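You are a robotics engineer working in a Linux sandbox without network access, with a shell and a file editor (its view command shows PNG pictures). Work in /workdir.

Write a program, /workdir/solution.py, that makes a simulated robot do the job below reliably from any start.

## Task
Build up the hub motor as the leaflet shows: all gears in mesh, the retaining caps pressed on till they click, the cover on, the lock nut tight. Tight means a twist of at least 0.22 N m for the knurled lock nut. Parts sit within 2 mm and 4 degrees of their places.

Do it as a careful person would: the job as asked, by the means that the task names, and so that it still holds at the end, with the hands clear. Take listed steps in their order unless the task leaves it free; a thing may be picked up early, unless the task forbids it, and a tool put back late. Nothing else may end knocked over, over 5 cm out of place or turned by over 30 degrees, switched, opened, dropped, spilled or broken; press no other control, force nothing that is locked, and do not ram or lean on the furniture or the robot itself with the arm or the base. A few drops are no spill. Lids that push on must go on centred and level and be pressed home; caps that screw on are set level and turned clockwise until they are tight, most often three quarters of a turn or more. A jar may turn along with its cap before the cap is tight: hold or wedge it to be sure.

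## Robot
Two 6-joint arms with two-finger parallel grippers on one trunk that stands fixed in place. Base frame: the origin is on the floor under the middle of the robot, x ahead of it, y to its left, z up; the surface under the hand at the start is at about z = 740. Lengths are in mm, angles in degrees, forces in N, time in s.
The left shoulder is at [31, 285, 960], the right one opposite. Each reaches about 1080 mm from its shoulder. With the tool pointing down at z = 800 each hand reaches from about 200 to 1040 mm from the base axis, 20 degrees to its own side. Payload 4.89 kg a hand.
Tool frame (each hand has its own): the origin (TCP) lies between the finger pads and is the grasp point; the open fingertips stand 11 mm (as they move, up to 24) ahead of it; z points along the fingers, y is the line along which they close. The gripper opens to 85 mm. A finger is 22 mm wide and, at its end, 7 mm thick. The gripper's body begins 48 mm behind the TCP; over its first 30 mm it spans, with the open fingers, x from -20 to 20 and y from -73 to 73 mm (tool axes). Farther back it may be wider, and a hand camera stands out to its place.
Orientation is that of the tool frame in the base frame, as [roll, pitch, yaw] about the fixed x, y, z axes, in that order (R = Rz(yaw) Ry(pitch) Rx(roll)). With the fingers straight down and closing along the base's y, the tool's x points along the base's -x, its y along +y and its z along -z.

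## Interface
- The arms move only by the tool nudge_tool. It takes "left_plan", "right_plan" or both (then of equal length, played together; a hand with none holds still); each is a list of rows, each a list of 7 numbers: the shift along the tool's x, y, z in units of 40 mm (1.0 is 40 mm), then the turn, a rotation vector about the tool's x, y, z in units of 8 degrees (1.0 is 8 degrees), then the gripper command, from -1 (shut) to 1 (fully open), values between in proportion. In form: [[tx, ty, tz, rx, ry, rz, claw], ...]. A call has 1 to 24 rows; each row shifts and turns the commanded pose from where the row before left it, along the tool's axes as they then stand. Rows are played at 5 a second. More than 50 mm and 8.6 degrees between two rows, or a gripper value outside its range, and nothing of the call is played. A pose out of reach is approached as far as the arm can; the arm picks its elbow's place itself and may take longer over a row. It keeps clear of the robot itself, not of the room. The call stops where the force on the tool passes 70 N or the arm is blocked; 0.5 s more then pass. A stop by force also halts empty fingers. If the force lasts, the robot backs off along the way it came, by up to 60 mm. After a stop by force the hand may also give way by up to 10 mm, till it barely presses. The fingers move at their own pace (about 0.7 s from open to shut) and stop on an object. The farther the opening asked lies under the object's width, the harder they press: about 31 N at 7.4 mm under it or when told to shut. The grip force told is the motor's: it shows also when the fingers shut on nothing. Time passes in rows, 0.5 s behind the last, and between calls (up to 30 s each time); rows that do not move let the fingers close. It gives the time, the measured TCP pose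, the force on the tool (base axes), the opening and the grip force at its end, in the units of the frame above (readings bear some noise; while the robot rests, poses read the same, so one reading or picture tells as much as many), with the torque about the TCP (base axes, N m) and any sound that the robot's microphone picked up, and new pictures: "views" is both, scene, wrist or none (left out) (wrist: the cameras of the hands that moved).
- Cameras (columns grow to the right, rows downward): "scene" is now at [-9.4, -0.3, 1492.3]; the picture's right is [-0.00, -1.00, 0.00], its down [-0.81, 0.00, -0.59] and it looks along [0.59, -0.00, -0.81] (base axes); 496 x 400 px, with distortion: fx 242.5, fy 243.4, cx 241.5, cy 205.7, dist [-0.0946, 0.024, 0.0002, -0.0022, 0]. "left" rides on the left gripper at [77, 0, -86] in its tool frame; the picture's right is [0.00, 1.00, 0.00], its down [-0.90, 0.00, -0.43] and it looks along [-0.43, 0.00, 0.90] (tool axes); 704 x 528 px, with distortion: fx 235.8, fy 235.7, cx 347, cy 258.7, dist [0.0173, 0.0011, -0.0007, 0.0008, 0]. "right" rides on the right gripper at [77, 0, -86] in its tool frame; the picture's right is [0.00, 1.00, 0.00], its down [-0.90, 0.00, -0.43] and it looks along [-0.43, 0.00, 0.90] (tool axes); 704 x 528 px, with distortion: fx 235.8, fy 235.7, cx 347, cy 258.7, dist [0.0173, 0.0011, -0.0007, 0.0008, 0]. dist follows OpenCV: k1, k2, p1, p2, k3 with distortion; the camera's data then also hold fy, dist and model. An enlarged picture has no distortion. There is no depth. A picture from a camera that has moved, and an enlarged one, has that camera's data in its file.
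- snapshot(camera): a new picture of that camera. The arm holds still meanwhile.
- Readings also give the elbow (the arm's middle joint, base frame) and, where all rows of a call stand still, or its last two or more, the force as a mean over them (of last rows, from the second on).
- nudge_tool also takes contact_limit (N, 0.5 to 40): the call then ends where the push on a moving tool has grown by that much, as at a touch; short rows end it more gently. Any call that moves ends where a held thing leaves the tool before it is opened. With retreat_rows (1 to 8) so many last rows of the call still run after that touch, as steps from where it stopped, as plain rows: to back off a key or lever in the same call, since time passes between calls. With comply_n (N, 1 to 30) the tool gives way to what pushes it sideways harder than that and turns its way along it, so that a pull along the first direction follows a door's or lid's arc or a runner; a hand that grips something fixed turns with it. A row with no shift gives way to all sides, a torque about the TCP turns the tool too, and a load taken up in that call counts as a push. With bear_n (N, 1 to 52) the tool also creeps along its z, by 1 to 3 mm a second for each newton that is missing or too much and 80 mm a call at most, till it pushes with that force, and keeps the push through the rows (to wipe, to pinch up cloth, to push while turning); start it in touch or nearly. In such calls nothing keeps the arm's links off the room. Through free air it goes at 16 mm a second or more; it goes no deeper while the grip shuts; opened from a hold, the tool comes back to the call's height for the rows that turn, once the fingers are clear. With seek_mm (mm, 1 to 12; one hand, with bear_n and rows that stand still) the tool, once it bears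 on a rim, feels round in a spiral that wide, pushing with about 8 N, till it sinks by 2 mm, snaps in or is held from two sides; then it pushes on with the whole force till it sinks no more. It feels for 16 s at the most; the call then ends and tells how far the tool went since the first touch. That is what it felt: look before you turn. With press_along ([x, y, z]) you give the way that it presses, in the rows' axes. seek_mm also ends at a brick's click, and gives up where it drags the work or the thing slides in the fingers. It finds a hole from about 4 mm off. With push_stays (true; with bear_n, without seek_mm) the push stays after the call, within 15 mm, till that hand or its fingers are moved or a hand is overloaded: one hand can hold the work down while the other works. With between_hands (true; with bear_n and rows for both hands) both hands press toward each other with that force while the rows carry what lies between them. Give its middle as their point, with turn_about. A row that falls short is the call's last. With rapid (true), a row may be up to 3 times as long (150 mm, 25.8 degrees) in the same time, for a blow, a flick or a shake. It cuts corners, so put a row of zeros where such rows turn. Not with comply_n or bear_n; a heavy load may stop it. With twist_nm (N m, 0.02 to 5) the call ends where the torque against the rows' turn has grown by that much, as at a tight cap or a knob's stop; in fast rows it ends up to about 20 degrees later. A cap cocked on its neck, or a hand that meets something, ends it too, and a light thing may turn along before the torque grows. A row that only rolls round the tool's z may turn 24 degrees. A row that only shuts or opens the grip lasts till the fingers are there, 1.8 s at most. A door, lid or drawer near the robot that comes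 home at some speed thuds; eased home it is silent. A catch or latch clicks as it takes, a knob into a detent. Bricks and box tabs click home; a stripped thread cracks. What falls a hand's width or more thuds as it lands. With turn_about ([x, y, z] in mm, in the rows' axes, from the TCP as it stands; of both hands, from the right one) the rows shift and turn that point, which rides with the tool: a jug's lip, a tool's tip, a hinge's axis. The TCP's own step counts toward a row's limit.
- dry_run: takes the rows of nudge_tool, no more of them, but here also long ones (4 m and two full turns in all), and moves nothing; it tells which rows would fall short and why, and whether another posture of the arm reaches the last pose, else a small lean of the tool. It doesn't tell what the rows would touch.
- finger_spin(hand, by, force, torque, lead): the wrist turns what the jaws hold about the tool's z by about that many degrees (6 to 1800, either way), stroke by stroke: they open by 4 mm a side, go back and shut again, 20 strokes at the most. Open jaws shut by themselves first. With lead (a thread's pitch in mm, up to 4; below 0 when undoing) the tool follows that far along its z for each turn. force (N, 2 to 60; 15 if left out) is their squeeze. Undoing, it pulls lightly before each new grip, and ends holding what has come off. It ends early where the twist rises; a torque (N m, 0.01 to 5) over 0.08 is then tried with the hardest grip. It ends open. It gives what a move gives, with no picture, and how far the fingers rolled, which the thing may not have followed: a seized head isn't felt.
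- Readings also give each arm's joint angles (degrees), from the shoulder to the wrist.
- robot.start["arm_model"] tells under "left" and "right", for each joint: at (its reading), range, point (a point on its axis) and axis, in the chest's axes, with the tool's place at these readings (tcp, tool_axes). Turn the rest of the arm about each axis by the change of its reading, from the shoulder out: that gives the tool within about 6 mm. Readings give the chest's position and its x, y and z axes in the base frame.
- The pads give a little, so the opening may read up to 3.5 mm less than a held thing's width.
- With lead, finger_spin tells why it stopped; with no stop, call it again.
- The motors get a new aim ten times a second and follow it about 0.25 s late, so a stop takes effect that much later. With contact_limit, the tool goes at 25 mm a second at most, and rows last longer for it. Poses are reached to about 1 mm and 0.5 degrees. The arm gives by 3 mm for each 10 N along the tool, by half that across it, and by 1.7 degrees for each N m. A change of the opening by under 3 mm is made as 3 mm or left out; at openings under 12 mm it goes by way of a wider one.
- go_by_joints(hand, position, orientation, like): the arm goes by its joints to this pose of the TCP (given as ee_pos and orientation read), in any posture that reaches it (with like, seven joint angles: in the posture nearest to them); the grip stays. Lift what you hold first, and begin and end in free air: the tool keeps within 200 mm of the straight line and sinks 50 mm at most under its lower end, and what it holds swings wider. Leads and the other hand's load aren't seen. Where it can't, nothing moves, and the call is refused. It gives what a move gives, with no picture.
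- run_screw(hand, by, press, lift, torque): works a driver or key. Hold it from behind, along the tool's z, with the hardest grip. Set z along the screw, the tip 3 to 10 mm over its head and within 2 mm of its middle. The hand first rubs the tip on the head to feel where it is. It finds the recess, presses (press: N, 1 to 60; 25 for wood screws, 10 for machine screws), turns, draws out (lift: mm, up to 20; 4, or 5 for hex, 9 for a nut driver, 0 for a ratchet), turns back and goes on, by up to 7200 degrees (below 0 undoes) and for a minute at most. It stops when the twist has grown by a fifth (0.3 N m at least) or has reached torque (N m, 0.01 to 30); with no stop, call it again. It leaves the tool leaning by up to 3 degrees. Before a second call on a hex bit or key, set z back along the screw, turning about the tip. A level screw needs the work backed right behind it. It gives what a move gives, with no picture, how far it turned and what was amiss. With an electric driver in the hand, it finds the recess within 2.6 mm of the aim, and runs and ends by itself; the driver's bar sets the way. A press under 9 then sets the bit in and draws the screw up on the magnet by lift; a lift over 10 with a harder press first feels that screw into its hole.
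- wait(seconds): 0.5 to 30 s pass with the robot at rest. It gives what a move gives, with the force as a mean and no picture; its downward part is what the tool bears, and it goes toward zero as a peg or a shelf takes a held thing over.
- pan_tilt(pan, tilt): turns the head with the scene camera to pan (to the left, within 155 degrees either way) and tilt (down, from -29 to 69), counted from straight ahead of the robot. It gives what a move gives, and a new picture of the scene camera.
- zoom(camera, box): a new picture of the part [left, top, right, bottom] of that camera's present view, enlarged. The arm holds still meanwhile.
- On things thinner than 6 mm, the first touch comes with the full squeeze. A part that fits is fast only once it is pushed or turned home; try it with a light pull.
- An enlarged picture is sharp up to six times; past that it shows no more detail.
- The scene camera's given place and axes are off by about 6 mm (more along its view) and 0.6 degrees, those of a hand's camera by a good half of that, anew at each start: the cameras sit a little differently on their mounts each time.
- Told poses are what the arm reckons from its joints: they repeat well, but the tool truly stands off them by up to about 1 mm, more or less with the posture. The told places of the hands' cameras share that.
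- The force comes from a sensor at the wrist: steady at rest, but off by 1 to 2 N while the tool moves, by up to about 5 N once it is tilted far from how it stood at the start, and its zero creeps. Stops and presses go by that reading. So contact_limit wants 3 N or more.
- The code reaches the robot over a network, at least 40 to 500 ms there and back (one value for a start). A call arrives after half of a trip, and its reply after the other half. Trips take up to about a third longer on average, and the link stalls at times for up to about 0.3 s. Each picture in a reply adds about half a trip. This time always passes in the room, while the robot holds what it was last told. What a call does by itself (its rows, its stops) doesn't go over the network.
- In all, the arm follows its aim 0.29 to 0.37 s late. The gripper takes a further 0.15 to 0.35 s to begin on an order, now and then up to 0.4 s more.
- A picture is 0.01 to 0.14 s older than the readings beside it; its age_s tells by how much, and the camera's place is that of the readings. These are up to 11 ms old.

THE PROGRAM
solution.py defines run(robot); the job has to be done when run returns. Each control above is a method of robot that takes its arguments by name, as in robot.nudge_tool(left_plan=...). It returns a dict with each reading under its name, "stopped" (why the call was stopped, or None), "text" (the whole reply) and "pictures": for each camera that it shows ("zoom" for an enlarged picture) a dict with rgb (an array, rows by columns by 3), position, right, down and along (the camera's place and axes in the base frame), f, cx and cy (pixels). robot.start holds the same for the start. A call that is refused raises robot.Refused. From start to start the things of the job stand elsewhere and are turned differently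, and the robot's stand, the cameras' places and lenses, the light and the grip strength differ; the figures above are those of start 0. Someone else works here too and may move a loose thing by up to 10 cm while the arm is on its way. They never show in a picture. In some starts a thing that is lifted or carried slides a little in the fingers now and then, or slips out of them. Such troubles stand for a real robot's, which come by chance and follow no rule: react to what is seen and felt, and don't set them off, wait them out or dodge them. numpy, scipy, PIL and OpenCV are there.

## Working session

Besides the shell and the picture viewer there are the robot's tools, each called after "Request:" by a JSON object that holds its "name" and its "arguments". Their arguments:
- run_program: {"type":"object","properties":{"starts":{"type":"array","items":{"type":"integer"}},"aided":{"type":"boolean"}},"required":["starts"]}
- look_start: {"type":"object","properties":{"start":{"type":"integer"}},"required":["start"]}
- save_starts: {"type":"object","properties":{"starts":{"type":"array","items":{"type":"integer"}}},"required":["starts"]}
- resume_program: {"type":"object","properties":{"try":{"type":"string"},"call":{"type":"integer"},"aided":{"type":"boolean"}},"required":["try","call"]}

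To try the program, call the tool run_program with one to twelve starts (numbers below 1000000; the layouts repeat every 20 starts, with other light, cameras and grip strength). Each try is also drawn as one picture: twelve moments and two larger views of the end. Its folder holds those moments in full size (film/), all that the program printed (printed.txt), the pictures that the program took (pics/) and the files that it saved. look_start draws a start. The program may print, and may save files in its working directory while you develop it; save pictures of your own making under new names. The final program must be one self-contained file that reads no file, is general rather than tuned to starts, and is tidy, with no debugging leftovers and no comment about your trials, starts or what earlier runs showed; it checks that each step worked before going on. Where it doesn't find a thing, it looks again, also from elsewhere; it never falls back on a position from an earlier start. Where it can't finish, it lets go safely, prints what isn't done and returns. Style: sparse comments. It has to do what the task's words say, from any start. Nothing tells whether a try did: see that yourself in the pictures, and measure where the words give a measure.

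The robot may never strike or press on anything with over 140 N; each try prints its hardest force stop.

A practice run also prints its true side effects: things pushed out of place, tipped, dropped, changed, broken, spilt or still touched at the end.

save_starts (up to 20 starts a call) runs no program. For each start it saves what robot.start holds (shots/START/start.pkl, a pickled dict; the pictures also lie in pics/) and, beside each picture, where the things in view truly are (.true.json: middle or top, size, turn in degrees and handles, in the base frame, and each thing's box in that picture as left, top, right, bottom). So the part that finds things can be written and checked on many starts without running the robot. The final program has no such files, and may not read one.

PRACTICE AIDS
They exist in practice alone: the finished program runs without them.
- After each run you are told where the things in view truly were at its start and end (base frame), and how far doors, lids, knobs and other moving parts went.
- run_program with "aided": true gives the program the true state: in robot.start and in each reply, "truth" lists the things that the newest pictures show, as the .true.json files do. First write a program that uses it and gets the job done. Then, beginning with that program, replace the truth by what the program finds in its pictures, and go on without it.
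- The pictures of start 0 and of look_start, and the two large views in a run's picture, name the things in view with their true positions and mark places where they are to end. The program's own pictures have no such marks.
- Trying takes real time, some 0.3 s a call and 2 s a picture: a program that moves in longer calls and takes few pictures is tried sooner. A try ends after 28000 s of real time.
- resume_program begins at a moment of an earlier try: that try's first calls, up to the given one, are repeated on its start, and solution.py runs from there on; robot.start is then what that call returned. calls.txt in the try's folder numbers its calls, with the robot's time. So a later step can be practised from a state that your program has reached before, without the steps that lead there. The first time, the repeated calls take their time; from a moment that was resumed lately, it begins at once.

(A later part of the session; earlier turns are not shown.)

View /workdir/tmp/a.png

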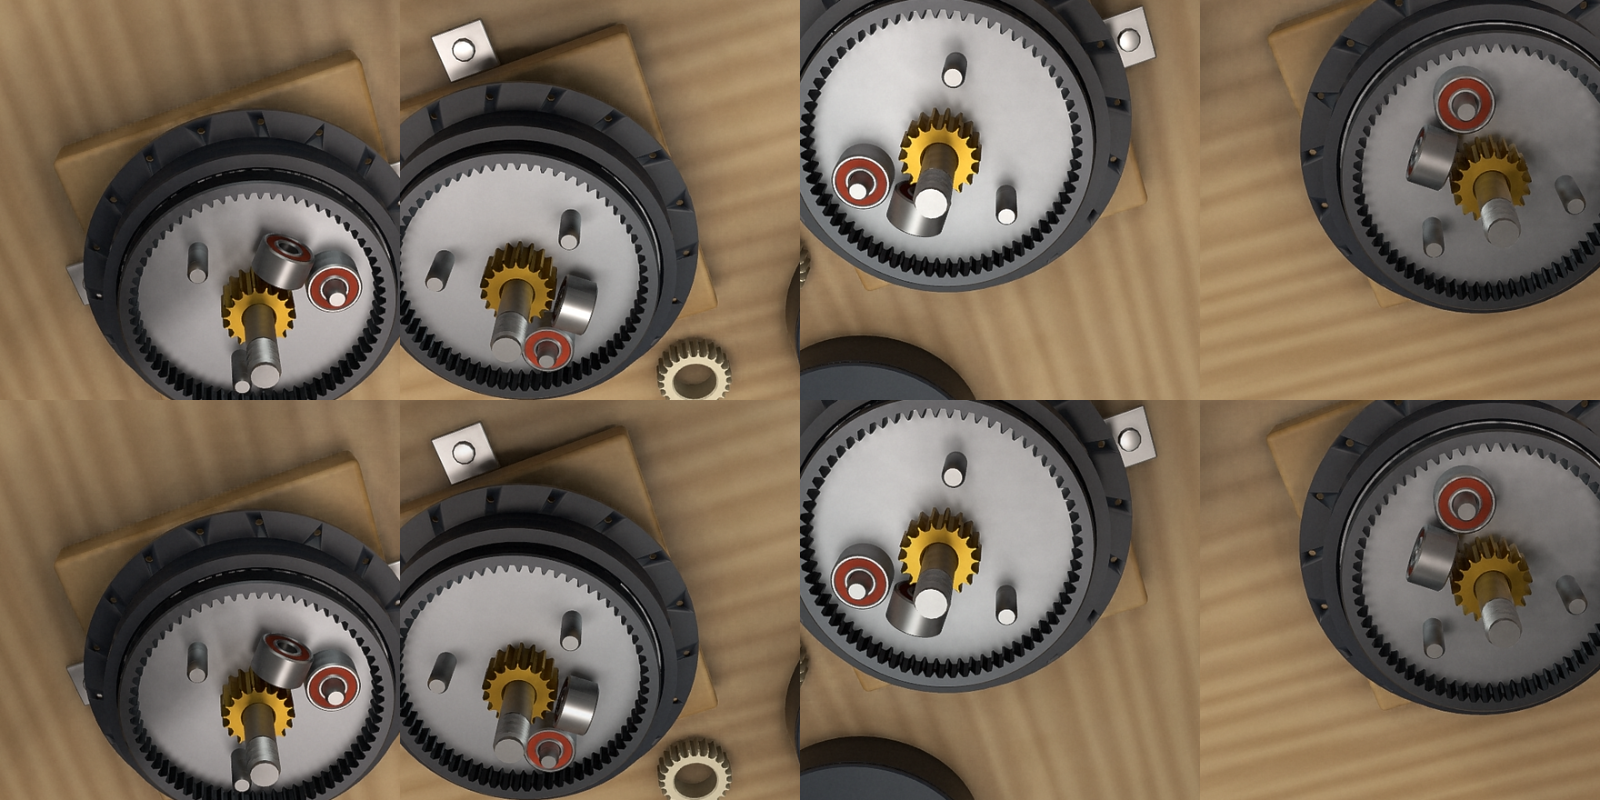

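```bash
cd /workdir && wc -l dev/*.py && cat dev/c_task.py
```

```text
   80 dev/a2_stray.py
  332 dev/a_vision.py
  209 dev/b_motion.py
   55 dev/base0.py
  566 dev/c_task.py
  276 dev/c_task_old.py
   93 dev/fit0.py
   10 dev/mk.py
   32 dev/t1.py
   25 dev/t2.py
   27 dev/t3.py
   52 dev/t4.py
   29 dev/t5.py
   22 dev/v0.py
   36 dev/v1.py
   56 dev/x_drops.py
   36 dev/x_faults.py
   20 dev/x_nut.py
   66 dev/z_debug.py
 2022 total


TRAVEL = 190.0
NUT_PITCH, NUT_TORQUE = 1.25, 0.29
STEPS = [(RING, None), (SUN, None), *((part, k) for part in (BEARING, PLANET, CAP) for k in range(3)),
         (COVER, None), (NUT, None)]


def hand_hull(opening):
    """Points on the hand and on the camera's line of sight, in the tool's frame."""
    half = opening / 2
    corners = [(x, half + y, h) for x in (0, 5.5, 11) for y, h in ((0, 0), (7, 0), (13, 7))]
    corners += [(14, half + 22, 25), (16, half + 31, 45), (20, 0, 70), (20, 40, 70), (20, 73, 70), (55, 25, 105),
                (38, 25, 120), (55, 30, 200), (70, 50, 280)]
    points = [(sx * x, sy * y, h) for x, y, h in corners for sx in (1, -1) for sy in (1, -1)]
    points += [(x, y, 105) for x in (65, 82, 98) for y in (-14, 0, 14)]
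    points += [(15 + 62 * k, 0, 10 + 130 * k) for k in (0.2, 0.4, 0.6, 0.8)]
    return np.unique(points, axis=0) * [1, 1, -1] + tips(opening) * UP


def grasp_point(part, top, rot, axis=UP):
    """Where the TCP takes a part: across its middle, or the ring gear by its wall."""
    return top - (part.depth - 3) * axis + rot @ [0, -52 * (part is RING), 3 - tips(part.width)]


def bearing_of(vector):
    return np.degrees(np.arctan2(vector[1], vector[0]))


class Bench:
    """The two arms, and what they have seen of the hub and of the things round it."""

    def __init__(self, robot):
        self.robot = robot
        self.arms = [Arm(robot, 'left'), Arm(robot, 'right')]
        self.hub, self.pins = None, None
        self.sightings, self.misses, self.fitted, self.foot = [], [], [], np.zeros((0, 3))

    def nearest_arm(self, xy):
        return min(self.arms, key=lambda a: a.distance(xy))

    def park(self, arm):
        arm.rise(TABLE_Z + TRAVEL)
        arm.move(np.array([450, 450 * arm.sign, TABLE_Z + 320]), 0)

    def travel(self, arm, pos, yaw, lean=np.eye(3)):
        """Takes a hand to a pose, over everything on the table and with the other hand away."""
        other = self.arms[arm is self.arms[0]]
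        if other.pos[1] * other.sign < 440 or other.pos[2] < TABLE_Z + 310:
            self.park(other)
        safe = TABLE_Z + TRAVEL
        arm.rise(safe)
        arm.move(np.r_[pos[:2], max(safe, pos[2])], yaw, lean, settle=3 * int(pos[2] >= safe))
        if pos[2] < safe:
            arm.move(pos, yaw, lean, settle=3)

    def find_hub(self):
        pictures = self.robot.start['pictures']
        for attempt in range(3):
            if attempt:
                arm = self.arms[attempt - 1]
                self.travel(arm, np.array([560, 120 * arm.sign, TABLE_Z + 330]), 0)
                pictures = self.robot.snapshot(camera=arm.side)['pictures']
            self.hub, score = max((spot_hub(View(p)) for p in pictures.values()), key=lambda found: found[1])
            log('hub', self.hub, score)  #D
            if score > 0.5:
                return
        raise Trouble('the hub was not found')

    def learn_hub(self, arm):
        """Calibrates the hand's camera on the hub and feels the height of its axle."""
        for _ in range(3):
            hub, views = self.hub, []
            neutral = arm.neutral(hub)
            self.travel(arm, hub + 170 * UP, neutral)
            for turn, shift in ((0, (0, 0, 170)), (0, (50, 0, 130)), (0, (0, 60, 130)), (0, (0, -60, 130)),
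                                (90, (0, 0, 95)), (-90, (0, 0, 95)), (0, (0, 0, 95))):
                arm.move(hub + shift, neutral + turn, settle=3)
                views.append(arm.look(hub + 10 * UP, 76))
            _, hub, _ = calibrate(views, hub)
            arm.grip(0)
            arm.move(hub + (AXLE_H + tips(0) + 10) * UP, neutral)
            touched = not arm.move(hub + (AXLE_H + tips(0) - 10) * UP, step=1, contact_limit=4)
            hub[2] = arm.pos[2] - tips(0) - AXLE_H
            arm.rise(hub[2] + 130)
            arm.grip(85)
            fix, hub, error = calibrate(views, hub)
            log('cal', arm.side, fix, hub, error, touched)  #D
            if touched and error < 0.2:
                arm.fix, arm.hub, arm.table = fix, hub, hub[2] - PLATE_OVER_TABLE
                self.hub, self.pins = hub, pin_angle(views, hub) + np.array([0, 120, -120])
                return
            self.hub = np.r_[hub[:2], self.hub[2]]
        raise Trouble('the hub could not be measured')

    def survey(self, arm, xy, height):
        """Looks down from over this place and brings the list of loose parts up to date."""
        self.travel(arm, np.r_[xy, arm.table + height], 0)
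        if arm.claw < 1:
            arm.grip(85)
        view = arm.zoom([160, 30, 544, 318] if height > TRAVEL else [171, 60, 523, 324])
        record('survey', arm, RING, arm.pos, height=height)  #D
        half = (270, 380) if height > TRAVEL else (180, 220)
        found, in_view, foot = spot_parts(view, arm.pos + [15, 0, 0], half, arm.hub)
        self.foot = np.r_[self.foot, np.reshape(foot, (-1, 3))]
        found = [s for s in found if in_view(s) and s.xy[1] > -600 and self.leaflet_gap(np.r_[s.xy, 0][None]) > 5]
        self.sightings = found + [s for s in self.sightings if not in_view(s) and all(apart(s, t) for t in found)]
        log('survey', arm.side, arm.pos, [(s.part.name[:3], s.xy.round().tolist(), round(s.score, 2)) for s in found])  #D
        return found

    def lookout(self, xy):
        """Where the hand goes to see this place with the hub out of the way."""
        away = xy - self.hub[:2]
        distance = np.linalg.norm(away)
        return xy + [60, 0] + 25 * away / distance if distance < 150 else xy

    def misses_at(self, part, xy):
        return sum(m.part is part and np.linalg.norm(m.xy - xy) < 15 for m in self.misses)

    def find(self, part, goal):
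        """A fresh sighting of such a part on the table, best one near `goal`; None if there is none."""
        def merit(s):
            return min(s.score, 0.7) - 0.12 * self.misses_at(part, s.xy)

        places = [(dx, dy) for dy in (200, -200, 400, -400) for dx in (-130, 120)] + [(-230, 0), (130, 0)]
        for _ in range(30):
            known = [s for s in self.sightings if s.part is part and merit(s) > 0.3]
            if known:
                best = max(known, key=lambda s: merit(s) - np.linalg.norm(s.xy - goal) / 5000)
                for s in self.survey(self.nearest_arm(best.xy), self.lookout(best.xy), TRAVEL):
                    if s.part is part and merit(s) > 0.3 and np.linalg.norm(s.xy - best.xy) < 25:
                        return s
                self.sightings = [s for s in self.sightings if s is not best]
            elif places:
                xy = self.hub[:2] + places.pop(0)
                self.survey(self.nearest_arm(xy), xy, 320)
        return None

    def leaflet_gap(self, points):
        """How far points (x, y, height over the table) stay from the leaflet, which leans back."""
        behind = self.foot[abs(self.foot[:, 1] - self.hub[1]) < 150]
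        if len(behind) < 5:
            return np.inf
        foot = self.foot[abs(self.foot[:, 0] - np.median(behind[:, 0])) < 18]
        slope, x0 = np.polyfit(foot[:, 1], foot[:, 0], 1)
        x, y, height = points.T
        return np.max([x0 + slope * y + 0.5 * height - x, foot[:, 1].min() - y, y - foot[:, 1].max()], 0).min()

    def gaps(self, points, but=None):
        """The room that each point (x, y, height over the table) has from all things but the sighting `but`."""
        hub, plate = self.hub[:2], PLATE_OVER_TABLE
        posts = [(hub, 0, 77, plate - 2), (hub, 0, 60, plate), (hub, 0, 7, plate + AXLE_H)]
        posts += [(hub + PIN_CIRCLE * u[:2], 0, 4, plate + PIN_H) for u in rays(self.pins)]
        posts += [(hub + 71 * u[:2], 0, 28, 21) for u in rays(self.pins[0] + np.array([45, 135, 225, 315]))]
        posts += [(hub + 81 * u[:2], 0, 15, 8) for u in rays(self.pins[0] + np.array([0, 180]))]
        things = [(part, seat[:2], plate + part.seat + part.height) for part, seat in self.fitted]
        things += [(s.part, s.xy, s.part.height) for s in self.sightings if not but or apart(s, but)]
        for part, xy, h in things:
            posts += [(xy, 0, 18, h), (xy, 0, part.r, h - 16)] if part is COVER else [(xy, 50 * (part is RING), part.r, h)]
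        room = np.inf
        for xy, inner, outer, h in posts:
            off = np.linalg.norm(points[:, :2] - xy, axis=1)
            room = np.minimum(room, np.max([off - outer, inner - off - 99 * (not inner), points[:, 2] - h], 0))
        return room

    def spot_stray(self, arm, part, xy, taken):
        """Looks at a place from four sides; the middle and axis of such a part there, or None."""
        views = []
        for yaw in arm.neutral(xy) + np.array([-135, -45, 45, 135]):
            self.travel(arm, np.r_[xy, arm.table + 260] - 50 * rays(yaw), yaw)
            if arm.claw < 1:
                arm.grip(85)
            views.append(arm.look(np.r_[xy, arm.table + 40], 90 + part.r))
            record('drop', arm, part, np.r_[xy, 0], fitted=[(p.name, s) for p, s in self.fitted], pins=self.pins)  #D
        taken = taken + [seat - part.height / 2 * UP for other, seat in self.fitted if other is part]
        middle, axis, score = find_pose(views, part, xy, arm.hub, taken)
        log('stray', part.name, xy - arm.hub[:2], middle - arm.hub, axis, score, true_near(part, middle))  #D
        if part is not COVER and axis[2] < 0:
            axis = -axis
        if part is CAP and sum(upside_down(view, middle + CAP.height / 2 * axis) for view in views) > 1:
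            axis = -axis
        return (middle, axis) if score > (0.42 if part is COVER else 0.52) else None


class Job(Bench):
    """The steps of the work."""

    def __init__(self, robot):
        super().__init__(robot)
        self.hold, self.ring_phase, self.sun_phase = None, 0.0, 0.0

    def grasp_yaw(self, arm, seen, top, liked):
        hull = hand_hull(seen.part.width + 14)

        def merit(yaw):
            points = grasp_point(seen.part, top, down(yaw)) - arm.table * UP + hull @ down(yaw).T
            return min(self.gaps(points, seen).min(), self.leaflet_gap(points), 14) - abs(yaw - liked) / 40

        return max((y for y in liked + np.arange(-300, 300, 5) if abs(y - arm.neutral(top)) < 160), key=merit)

    def pick(self, part, goal, liked):
        """Takes such a part from the table; None if that fails."""
        for turn in (0, 0, 50, -50, 100):
            seen = self.find(part, goal)
            if not seen:
                break
            arm = self.nearest_arm(seen.xy)
            top = np.r_[seen.xy, arm.table + part.height]
            yaw = self.grasp_yaw(arm, seen, top, liked + turn)
            arm.grip(part.width + 14)
            self.travel(arm, grasp_point(part, top, down(yaw)) + 32 * UP, yaw)
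            view = arm.look(top, part.r + 16)
            pose = measure(view, part, top, 8, part.slack)
            record('hover', arm, part, top)  #D
            log('hover', part.name, yaw, pose.top - top, pose.support)  #D
            self.misses.append(seen)
            if pose.support < 0.45 or part is CAP and upside_down(view, pose.top):
                continue
            top = np.r_[pose.top[:2], top[2]]
            if part.teeth:  # so that the pads lie on teeth and do not wedge between them
                pitch = 360 / part.teeth.n
                yaw += wrap(pose.phase + (part is not RING) * pitch / 2 - 90 - yaw, pitch)
            grasp = grasp_point(part, top, down(yaw))
            arm.move(grasp + 18 * UP, yaw, settle=1)
            if arm.move(grasp, step=3, contact_limit=5):
                arm.grip(0)
                if abs(arm.opening - part.width + 0.5) < 2.5:
                    hold = Hold(arm, part, top)
                    if hold.support > 0.4 and abs(hold.offset[0]) < 6:
                        self.sightings = [s for s in self.sightings if s is not seen]
                        self.misses = [m for m in self.misses if apart(m, seen)]
                        arm.held_width, arm.heard = arm.opening, ''
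                        return hold
                arm.grip(part.width + 14)
            log('MISSED', part.name, arm.opening, arm.pos - grasp)  #D
        return None

    def carry(self, hold, seat, pin, yaw):
        """Takes the part low over the table and round the hub, then up and over its place."""
        arm, part = hold.arm, hold.part
        start, away = hold.top, hold.top - arm.hub
        radius, turn = part.r + 112, 0 if pin is None else wrap(pin - bearing_of(away))
        turn = turn - np.clip(turn, -40, 40)
        if not turn:
            radius = min(radius, np.linalg.norm(away[:2]))
        corners = arm.hub + radius * rays(bearing_of(away) + np.linspace(0, turn, 1 + int(np.ceil(abs(turn) / 35))))
        stops = np.r_[[start], corners] * [1, 1, 0]
        way = np.concatenate([np.linspace(a, b, 2 + int(np.linalg.norm(b - a) / 8)) for a, b in zip(stops, stops[1:])])
        body = np.r_[hand_hull(part.width) @ arm.rot.T + arm.pos - start + part.height * UP, part.r * circle(24)]
        swept = (way[:, None] + body).reshape(-1, 3)
        low = next((h for h in range(27, 130, 3) if self.gaps(swept + h * UP).min() > 7), 130)
        log('carry', low, turn)  #D
        high = arm.hub[2] + (AXLE_H if pin is None else PIN_H) + 8 + part.height
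        hold.trail = [(np.r_[p[:2], arm.table + low + part.height], arm.yaw) for p in stops]
        hold.trail.append((np.r_[stops[-1, :2], max(high, hold.trail[0][0][2])], arm.yaw))
        for top, facing in hold.trail:
            hold.bring(top, facing, step=20)
            FAULT(self, hold, 'way')  #D
        hold.bring(top, yaw, settle=1)
        if not hold.check():
            return False
        hold.bring(top, yaw)
        FAULT(self, hold, 'hub', seat)  #D
        hold.bring(np.r_[seat[:2], top[2]], yaw, step=15)
        return True

    def put_back(self, hold):
        """Returns a part along the way it came and lets go of it."""
        arm, origin = hold.arm, hold.origin
        log('PUT BACK')  #D
        hold.bring(np.r_[hold.top[:2], hold.trail[-1][0][2] + 6], arm.yaw, step=5, contact_limit=12)
        for top, facing in hold.trail[::-1]:
            hold.bring(top + 6 * UP, facing, step=20)
        hold.lower(origin[2] - 8, 5)
        arm.grip(hold.part.width + 14)
        self.sightings.append(Sighting(hold.part, origin[:2], 1.0))

    def stray_grasp(self, arm, part, middle, axis, tried):
        """The TCP, yaw and pitch to take a part at any tilt with, and the pitch to lay it down with."""
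        hull, options = hand_hull(part.width + 10), []
        hull = np.concatenate([hull - back * UP for back in (0, 15, 30)])
        stray = Sighting(part, middle[:2], 1.0)
        beneath = any(s.part is not part and s.score > 0.6 and not apart(s, stray) for s in self.sightings)
        for yaw in arm.neutral(middle) + np.arange(-160, 161, 8):
            skew, tilt = abs(rays(yaw + 90) @ axis), np.degrees(np.arctan2(rays(yaw) @ axis, axis[2]))
            for pitch in range(-30, 61, 15) if skew < 0.22 else ():
                rot, upright = down(yaw) @ pitched(pitch), wrap(pitch - tilt)
                lay = np.clip(upright, -35, 55)
                for aside in (-7, -3.5, 0, 3.5, 7):
                    tcp = grasp_point(part, middle + part.height / 2 * axis, rot, axis) + aside * rot[:, 0]
                    points = tcp - arm.table * UP + hull @ rot.T
                    room = np.minimum(self.gaps(points, None if beneath else stray), points[:, 2])
                    crowding = np.log(np.exp(-room / 2).sum() + np.exp(-self.leaflet_gap(points) / 2) + 0.3) * 2
                    awkward = (8 * skew + abs(aside) / 4 + max(0, abs(upright - lay) - 25) / 8 + max(0, pitch - 30) / 15
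                               + min(abs(upright), 90) * part.r / 400
                               + sum(3 * (abs(wrap(yaw - y)) < 20 and pitch == p) for y, p in tried))
                    options.append((crowding + awkward, tcp, yaw, pitch, lay))
        log('stray grasp', *min(options, key=lambda option: option[0]))  #D
        return min(options, key=lambda option: option[0])[1:]

    def free_spot(self, arm, part, lay):
        """A place with room for the part, and for the hand at this pitch."""
        hull = hand_hull(part.width + 10) - tips(part.width) * UP

        def merit(spot):
            points = spot + np.r_[hull @ (down(arm.neutral(spot)) @ pitched(lay)).T, part.r * circle(16), [0 * UP]]
            return min(self.gaps(points).min(), self.leaflet_gap(points), 50) - abs(arm.distance(spot) - 560) / 10

        spots = np.concatenate([self.hub * [1, 1, 0] + r * circle(24) for r in (170, 210, 250, 290)])
        return max((spot for spot in spots if spot[0] > 380), key=merit)

    def lay_flat(self, arm, part, middle, axis, tried):
        """Moves a part to a free spot, as upright as the hand can; where it ends and its axis, or None."""
        tcp, yaw, pitch, lay = self.stray_grasp(arm, part, middle, axis, tried)
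        tried.append((yaw, pitch))
        before = tcp - 30 * (down(yaw) @ pitched(pitch))[:, 2]
        arm.grip(part.width + 10)
        self.travel(arm, np.r_[before[:2], arm.table + TRAVEL], yaw, pitched(pitch))
        if arm.move(before, step=5, settle=1, contact_limit=6):
            arm.move(tcp, yaw, pitched(pitch), step=2, contact_limit=5)
        if np.linalg.norm(arm.pos - tcp) < 5:
            arm.grip(0)
        log('stray grip', arm.pos - tcp, arm.opening, arm.force)  #D
        if not -4 < arm.opening - part.width < 3:
            arm.grip(part.width + 10)
            arm.move(before, step=5, contact_limit=15)
            return None
        offset, axis = arm.rot.T @ (middle - arm.pos), arm.rot.T @ axis
        arm.held_width = arm.opening
        try:
            if not arm.rise(arm.hub[2] + AXLE_H + part.r + 40, step=5, contact_limit=20):
                arm.move(tcp, step=5, contact_limit=5)
                arm.grip(part.width + 10)
                return None
            self.sightings = [s for s in self.sightings if s.part is not part or np.linalg.norm(s.xy - middle[:2]) > 25]
            spot = self.free_spot(arm, part, lay)
            rot = down(arm.neutral(spot)) @ pitched(lay)
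            pos = spot + (arm.table + half_height(part, rot @ axis)) * UP - rot @ offset
            self.travel(arm, pos + 30 * UP, arm.neutral(spot), pitched(lay))
            arm.move(pos - 6 * UP, step=2, contact_limit=5)
            log('stray laid', arm.pos - pos, arm.force, rot @ axis)  #D
        except Lost:
            log('LOST stray')  #D
        arm.grip(part.width + 10)
        return (arm.pos + arm.rot @ offset)[:2], arm.rot @ axis

    def recover(self, part, xy, taken=()):
        """Looks for such a part lying in any way near a place, and leaves it flat on the table; True if so."""
        taken, tried, expected = list(taken), [], None
        for _ in range(8):
            arm = self.nearest_arm(xy)
            found = self.spot_stray(arm, part, xy, taken)
            if not found:
                break
            middle, axis = found
            if expected is not None and abs(axis[2]) < 0.5 and axis @ expected < 0:
                axis = -axis
            flat = axis[2] > 0.95 and abs(middle[2] - arm.table - part.height / 2) < 3.5
            if flat and self.misses_at(part, middle[:2]) < 2:
                self.sightings.append(Sighting(part, middle[:2], 1.0))
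                return True
            laid = self.lay_flat(arm, part, middle, axis, tried)
            if laid:
                (xy, expected), tried = laid, []
            elif len(tried) == 3:
                taken, tried = taken + [middle], []
        return False

    def search(self, part):
        """Looks for a part that cannot be picked up as usual, wherever something doubtful was seen."""
        doubtful = [m for m in self.misses[::-1] if m.part is part] + [Sighting(ODDMENT, self.hub[:2], 0)]
        doubtful += sorted(self.sightings, key=lambda s: (s.part is not part, s.score))
        places = []
        for s in doubtful:
            if len(places) < 12 and all(np.linalg.norm(s.xy - xy) > 50 for xy in places):
                places.append(s.xy)
        if not any(self.recover(part, xy) for xy in places):
            raise Trouble(f'no {part.name} was found that could be picked up')

    def look_in(self, arm):
        """A view of the hub from between two pins."""
        self.travel(arm, arm.hub + 95 * UP, arm.turn_near(self.pins[0] + 60, arm.hub, 120))
        arm.grip(85)
        return arm.look(arm.hub + 12 * UP, 70)

    def read_teeth(self, arm):
        view = self.look_in(arm)
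        self.ring_phase = measure(view, RING, arm.hub + RING.height * UP, 3).phase
        self.sun_phase = tooth_phase(view, SUN.teeth, arm.hub + SUN.height * UP, np.eye(3))
        log('teeth', self.ring_phase, self.sun_phase)  #D

    def mesh_yaws(self, hold, pin, yaw):
        """The yaws near this one at which a planet's teeth fit into the sun gear and into the ring gear."""
        ring = yaw + wrap(pin - (66 * (pin - self.ring_phase) / 360 + 0.5) * 15 - hold.phase - yaw, 15)
        sun = ring + wrap(pin + (18 * (pin - self.sun_phase) / 360 + 0.5) * 15 - hold.phase - ring, 15)
        return ring if any(part is PLANET for part, _ in self.fitted) else sun, ring

    def insert(self, hold, seat, pin, yaw):
        """Lowers the part into its place; True once it is far enough in to be let go."""
        part = hold.part
        over = seat + (part.entry + 5) * UP
        for _ in range(4):
            hold.bring(over, yaw, step=8, settle=2, contact_limit=10)
            if not hold.check():
                return False
            FAULT(self, hold, 'over', seat)  #D
            if part is PLANET:
                first, yaw = self.mesh_yaws(hold, pin, yaw)
                hold.aim(over, first)
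                if not hold.sink(seat[2] + 15):
                    continue
                hold.aim(np.r_[seat[:2], hold.top[2]], yaw)
            else:
                hold.aim(over, yaw)
            log('over', hold.top - seat, hold.arm.force)  #D
            done = hold.sink(seat[2] + part.release)
            log('down', hold.top - seat, hold.arm.force, done)  #D
            if done:
                return True
        return False

    def leave_ring(self, arm):
        """Draws the fingers off the ring gear, whose teeth may cling to them."""
        low, yaw = arm.pos, arm.yaw
        for opening in (14, 22, 28):
            arm.grip(opening)
            for swing in (4, -4, 0) if opening > 14 else ():
                arm.move(low, yaw + swing, settle=1)
            arm.rise(low[2] + 20, step=5)
            arm.grip(0)
            if arm.opening < 3:
                return
            log('STUCK')  #D
            arm.move(low, yaw, step=2, contact_limit=7)
        arm.grip(28)
        raise Trouble('the ring gear does not come off the fingers')

    def feel(self, arm, top, opening, force, yaw):
        """Presses the fingertips on a point; returns how high over it they end."""
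        goal = top + tips(opening) * UP
        arm.grip(opening)
        if not (arm.move(np.r_[goal[:2], arm.pos[2]], yaw, step=5, contact_limit=10)
                and arm.move(np.r_[goal[:2], min(arm.pos[2], goal[2] + 14)], step=4, contact_limit=5)):
            return np.inf
        if arm.move(goal + 4 * UP, step=2, contact_limit=4) and arm.move(goal - 4 * UP, step=1, contact_limit=4):
            return -np.inf
        arm.play(arm.still(10), bear_n=force)
        log('feel', arm.pos[2] - goal[2], arm.force)  #D
        return arm.pos[2] - goal[2]

    def press_ring(self, arm, seat):
        """Presses the ring gear down in three places, and in from where it rides on the lip; True once level."""
        yaw = arm.yaw
        for _ in range(3):
            level = True
            for way in rays(self.pins + 60):
                arm.rise(seat[2] + tips(0) + 16)
                height = self.feel(arm, seat + 53 * way, 0, 10, yaw)
                level = level and abs(height) < 0.7
                if 0.7 <= height < 4:
                    arm.move(arm.pos - 2 * way, step=0.5, bear_n=10)
            if level:
                return True
        return False

    def press_home(self, arm, part, seat):
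        """Presses a part that was let go into its place; True if it is felt to sit there."""
        if part is RING:
            return self.press_ring(arm, seat)
        yaw, opening = arm.yaw, {SUN: 15, BEARING: 11, PLANET: 25, CAP: 0, COVER: 17, NUT: 17}[part]
        for force in (35, 45) if part is CAP else (12, 20):
            arm.rise(seat[2] + part.release + tips(0) + 8, step=10)
            if -1.5 < self.feel(arm, seat, opening, force, yaw) < 0.8 and (part is not CAP or 'snap' in arm.heard):
                return True
        return False

    def tighten(self, arm, seat):
        """Spins the nut down and twists it on in small steps; True once it withstands the twist."""
        height, twist = NUT.release, 0
        for _ in range(7):
            grasp = grasp_point(NUT, seat + height * UP, down(0))
            arm.grip(NUT.width + 12)
            arm.move(grasp, arm.yaw, step=3, contact_limit=10)
            reply = arm.read(self.robot.finger_spin(hand=arm.side, by=900, lead=NUT_PITCH, torque=0.24, force=20))
            height = max(0, height - NUT_PITCH * reply.get('fingers rolled', 0) / 360)
            log('spin', arm.pos - seat, reply['stopped'], reply.get('fingers rolled'), height)  #D
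            if reply['stopped'] or not height:
                grasp = grasp_point(NUT, seat + (height - 1) * UP, down(0))
                arm.move(grasp, arm.neutral(seat) + 60, step=3, settle=2)
                twist = arm.twist(NUT_TORQUE)
                log('twist', twist, arm.yaw - arm.neutral(seat))  #D
                if twist > NUT_TORQUE - 0.04:
                    return True
        return False

    def place(self, hold, seat, pin, yaw):
        """Puts a held part in its place; True if it sits there, else it is left on the table if it is found."""
        arm, part = hold.arm, hold.part
        try:
            if not (self.carry(hold, seat, pin, yaw) and self.insert(hold, seat, pin, yaw)):
                self.put_back(hold)
                return False
            if part is RING:
                self.leave_ring(arm)
            else:
                arm.grip(part.width + 5)
            there, xy = True, seat[:2]
        except Lost:
            log('LOST', part.name, hold.top - arm.hub)  #D
            there, xy = np.linalg.norm((hold.top - seat)[:2]) < 6, hold.top[:2]
            arm.grip(part.width + 5)
            arm.rise(arm.pos[2] + 20, step=5)
        if there and (part is not NUT or self.tighten(arm, seat)) and self.press_home(arm, part, seat):
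            return True
        log('NOT THERE', part.name)  #D
        others = [np.r_[s.xy, arm.table + part.height / 2] for s in self.sightings if s.part is part]
        if not self.recover(part, xy, others) and 20 < np.linalg.norm(xy - self.hub[:2]) < 90 + part.r:
            self.recover(part, self.hub[:2], others)
        return False

    def fit(self, part, pin):
        yaw = self.pins[0] + 30 * (part is RING) if pin is None else wrap(pin, 180)
        aside = 0 if pin is None else rays(pin)
        for _ in range(10):
            if part is PLANET:
                self.read_teeth(self.hold.arm)
            hold = self.pick(part, (self.hub + 130 * aside)[:2], yaw)
            if not hold:
                self.search(part)
                continue
            self.hold = hold
            seat = hold.arm.hub + (part.seat + part.height) * UP + PIN_CIRCLE * aside
            if self.place(hold, seat, pin, yaw):
                self.fitted.append((part, seat))
                return
        raise Trouble(f'the {part.name} could not be put in')

    def assemble(self):
        self.find_hub()
        for arm in self.arms:
            self.learn_hub(arm)
            for dx in (-130, 120):
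                self.survey(arm, self.hub[:2] + [dx, 200 * arm.sign], 320)
        for part, pin in STEPS:
            self.fit(part, None if pin is None else self.pins[pin])

    def leave(self):
        """Puts down what is still held and takes both hands away."""
        for arm in sorted(self.arms, key=lambda a: a.pos[2]):
            with suppress(Lost, self.robot.Refused):
                if arm.held_width:
                    arm.move(np.r_[arm.pos[:2], TABLE_Z], step=3, contact_limit=5)
                    arm.grip(arm.opening + 10)
            with suppress(self.robot.Refused):
                self.park(arm)


def run(robot):
    job = Job(robot)
    try:
        job.assemble()
        print('The hub motor is built up.')
    except (Trouble, robot.Refused) as trouble:
        missing = ', '.join(part.name for part, _ in STEPS[len(job.fitted):])
        print(f'Not finished: {trouble}. Still to be fitted: {missing}.')
    job.leave()
```

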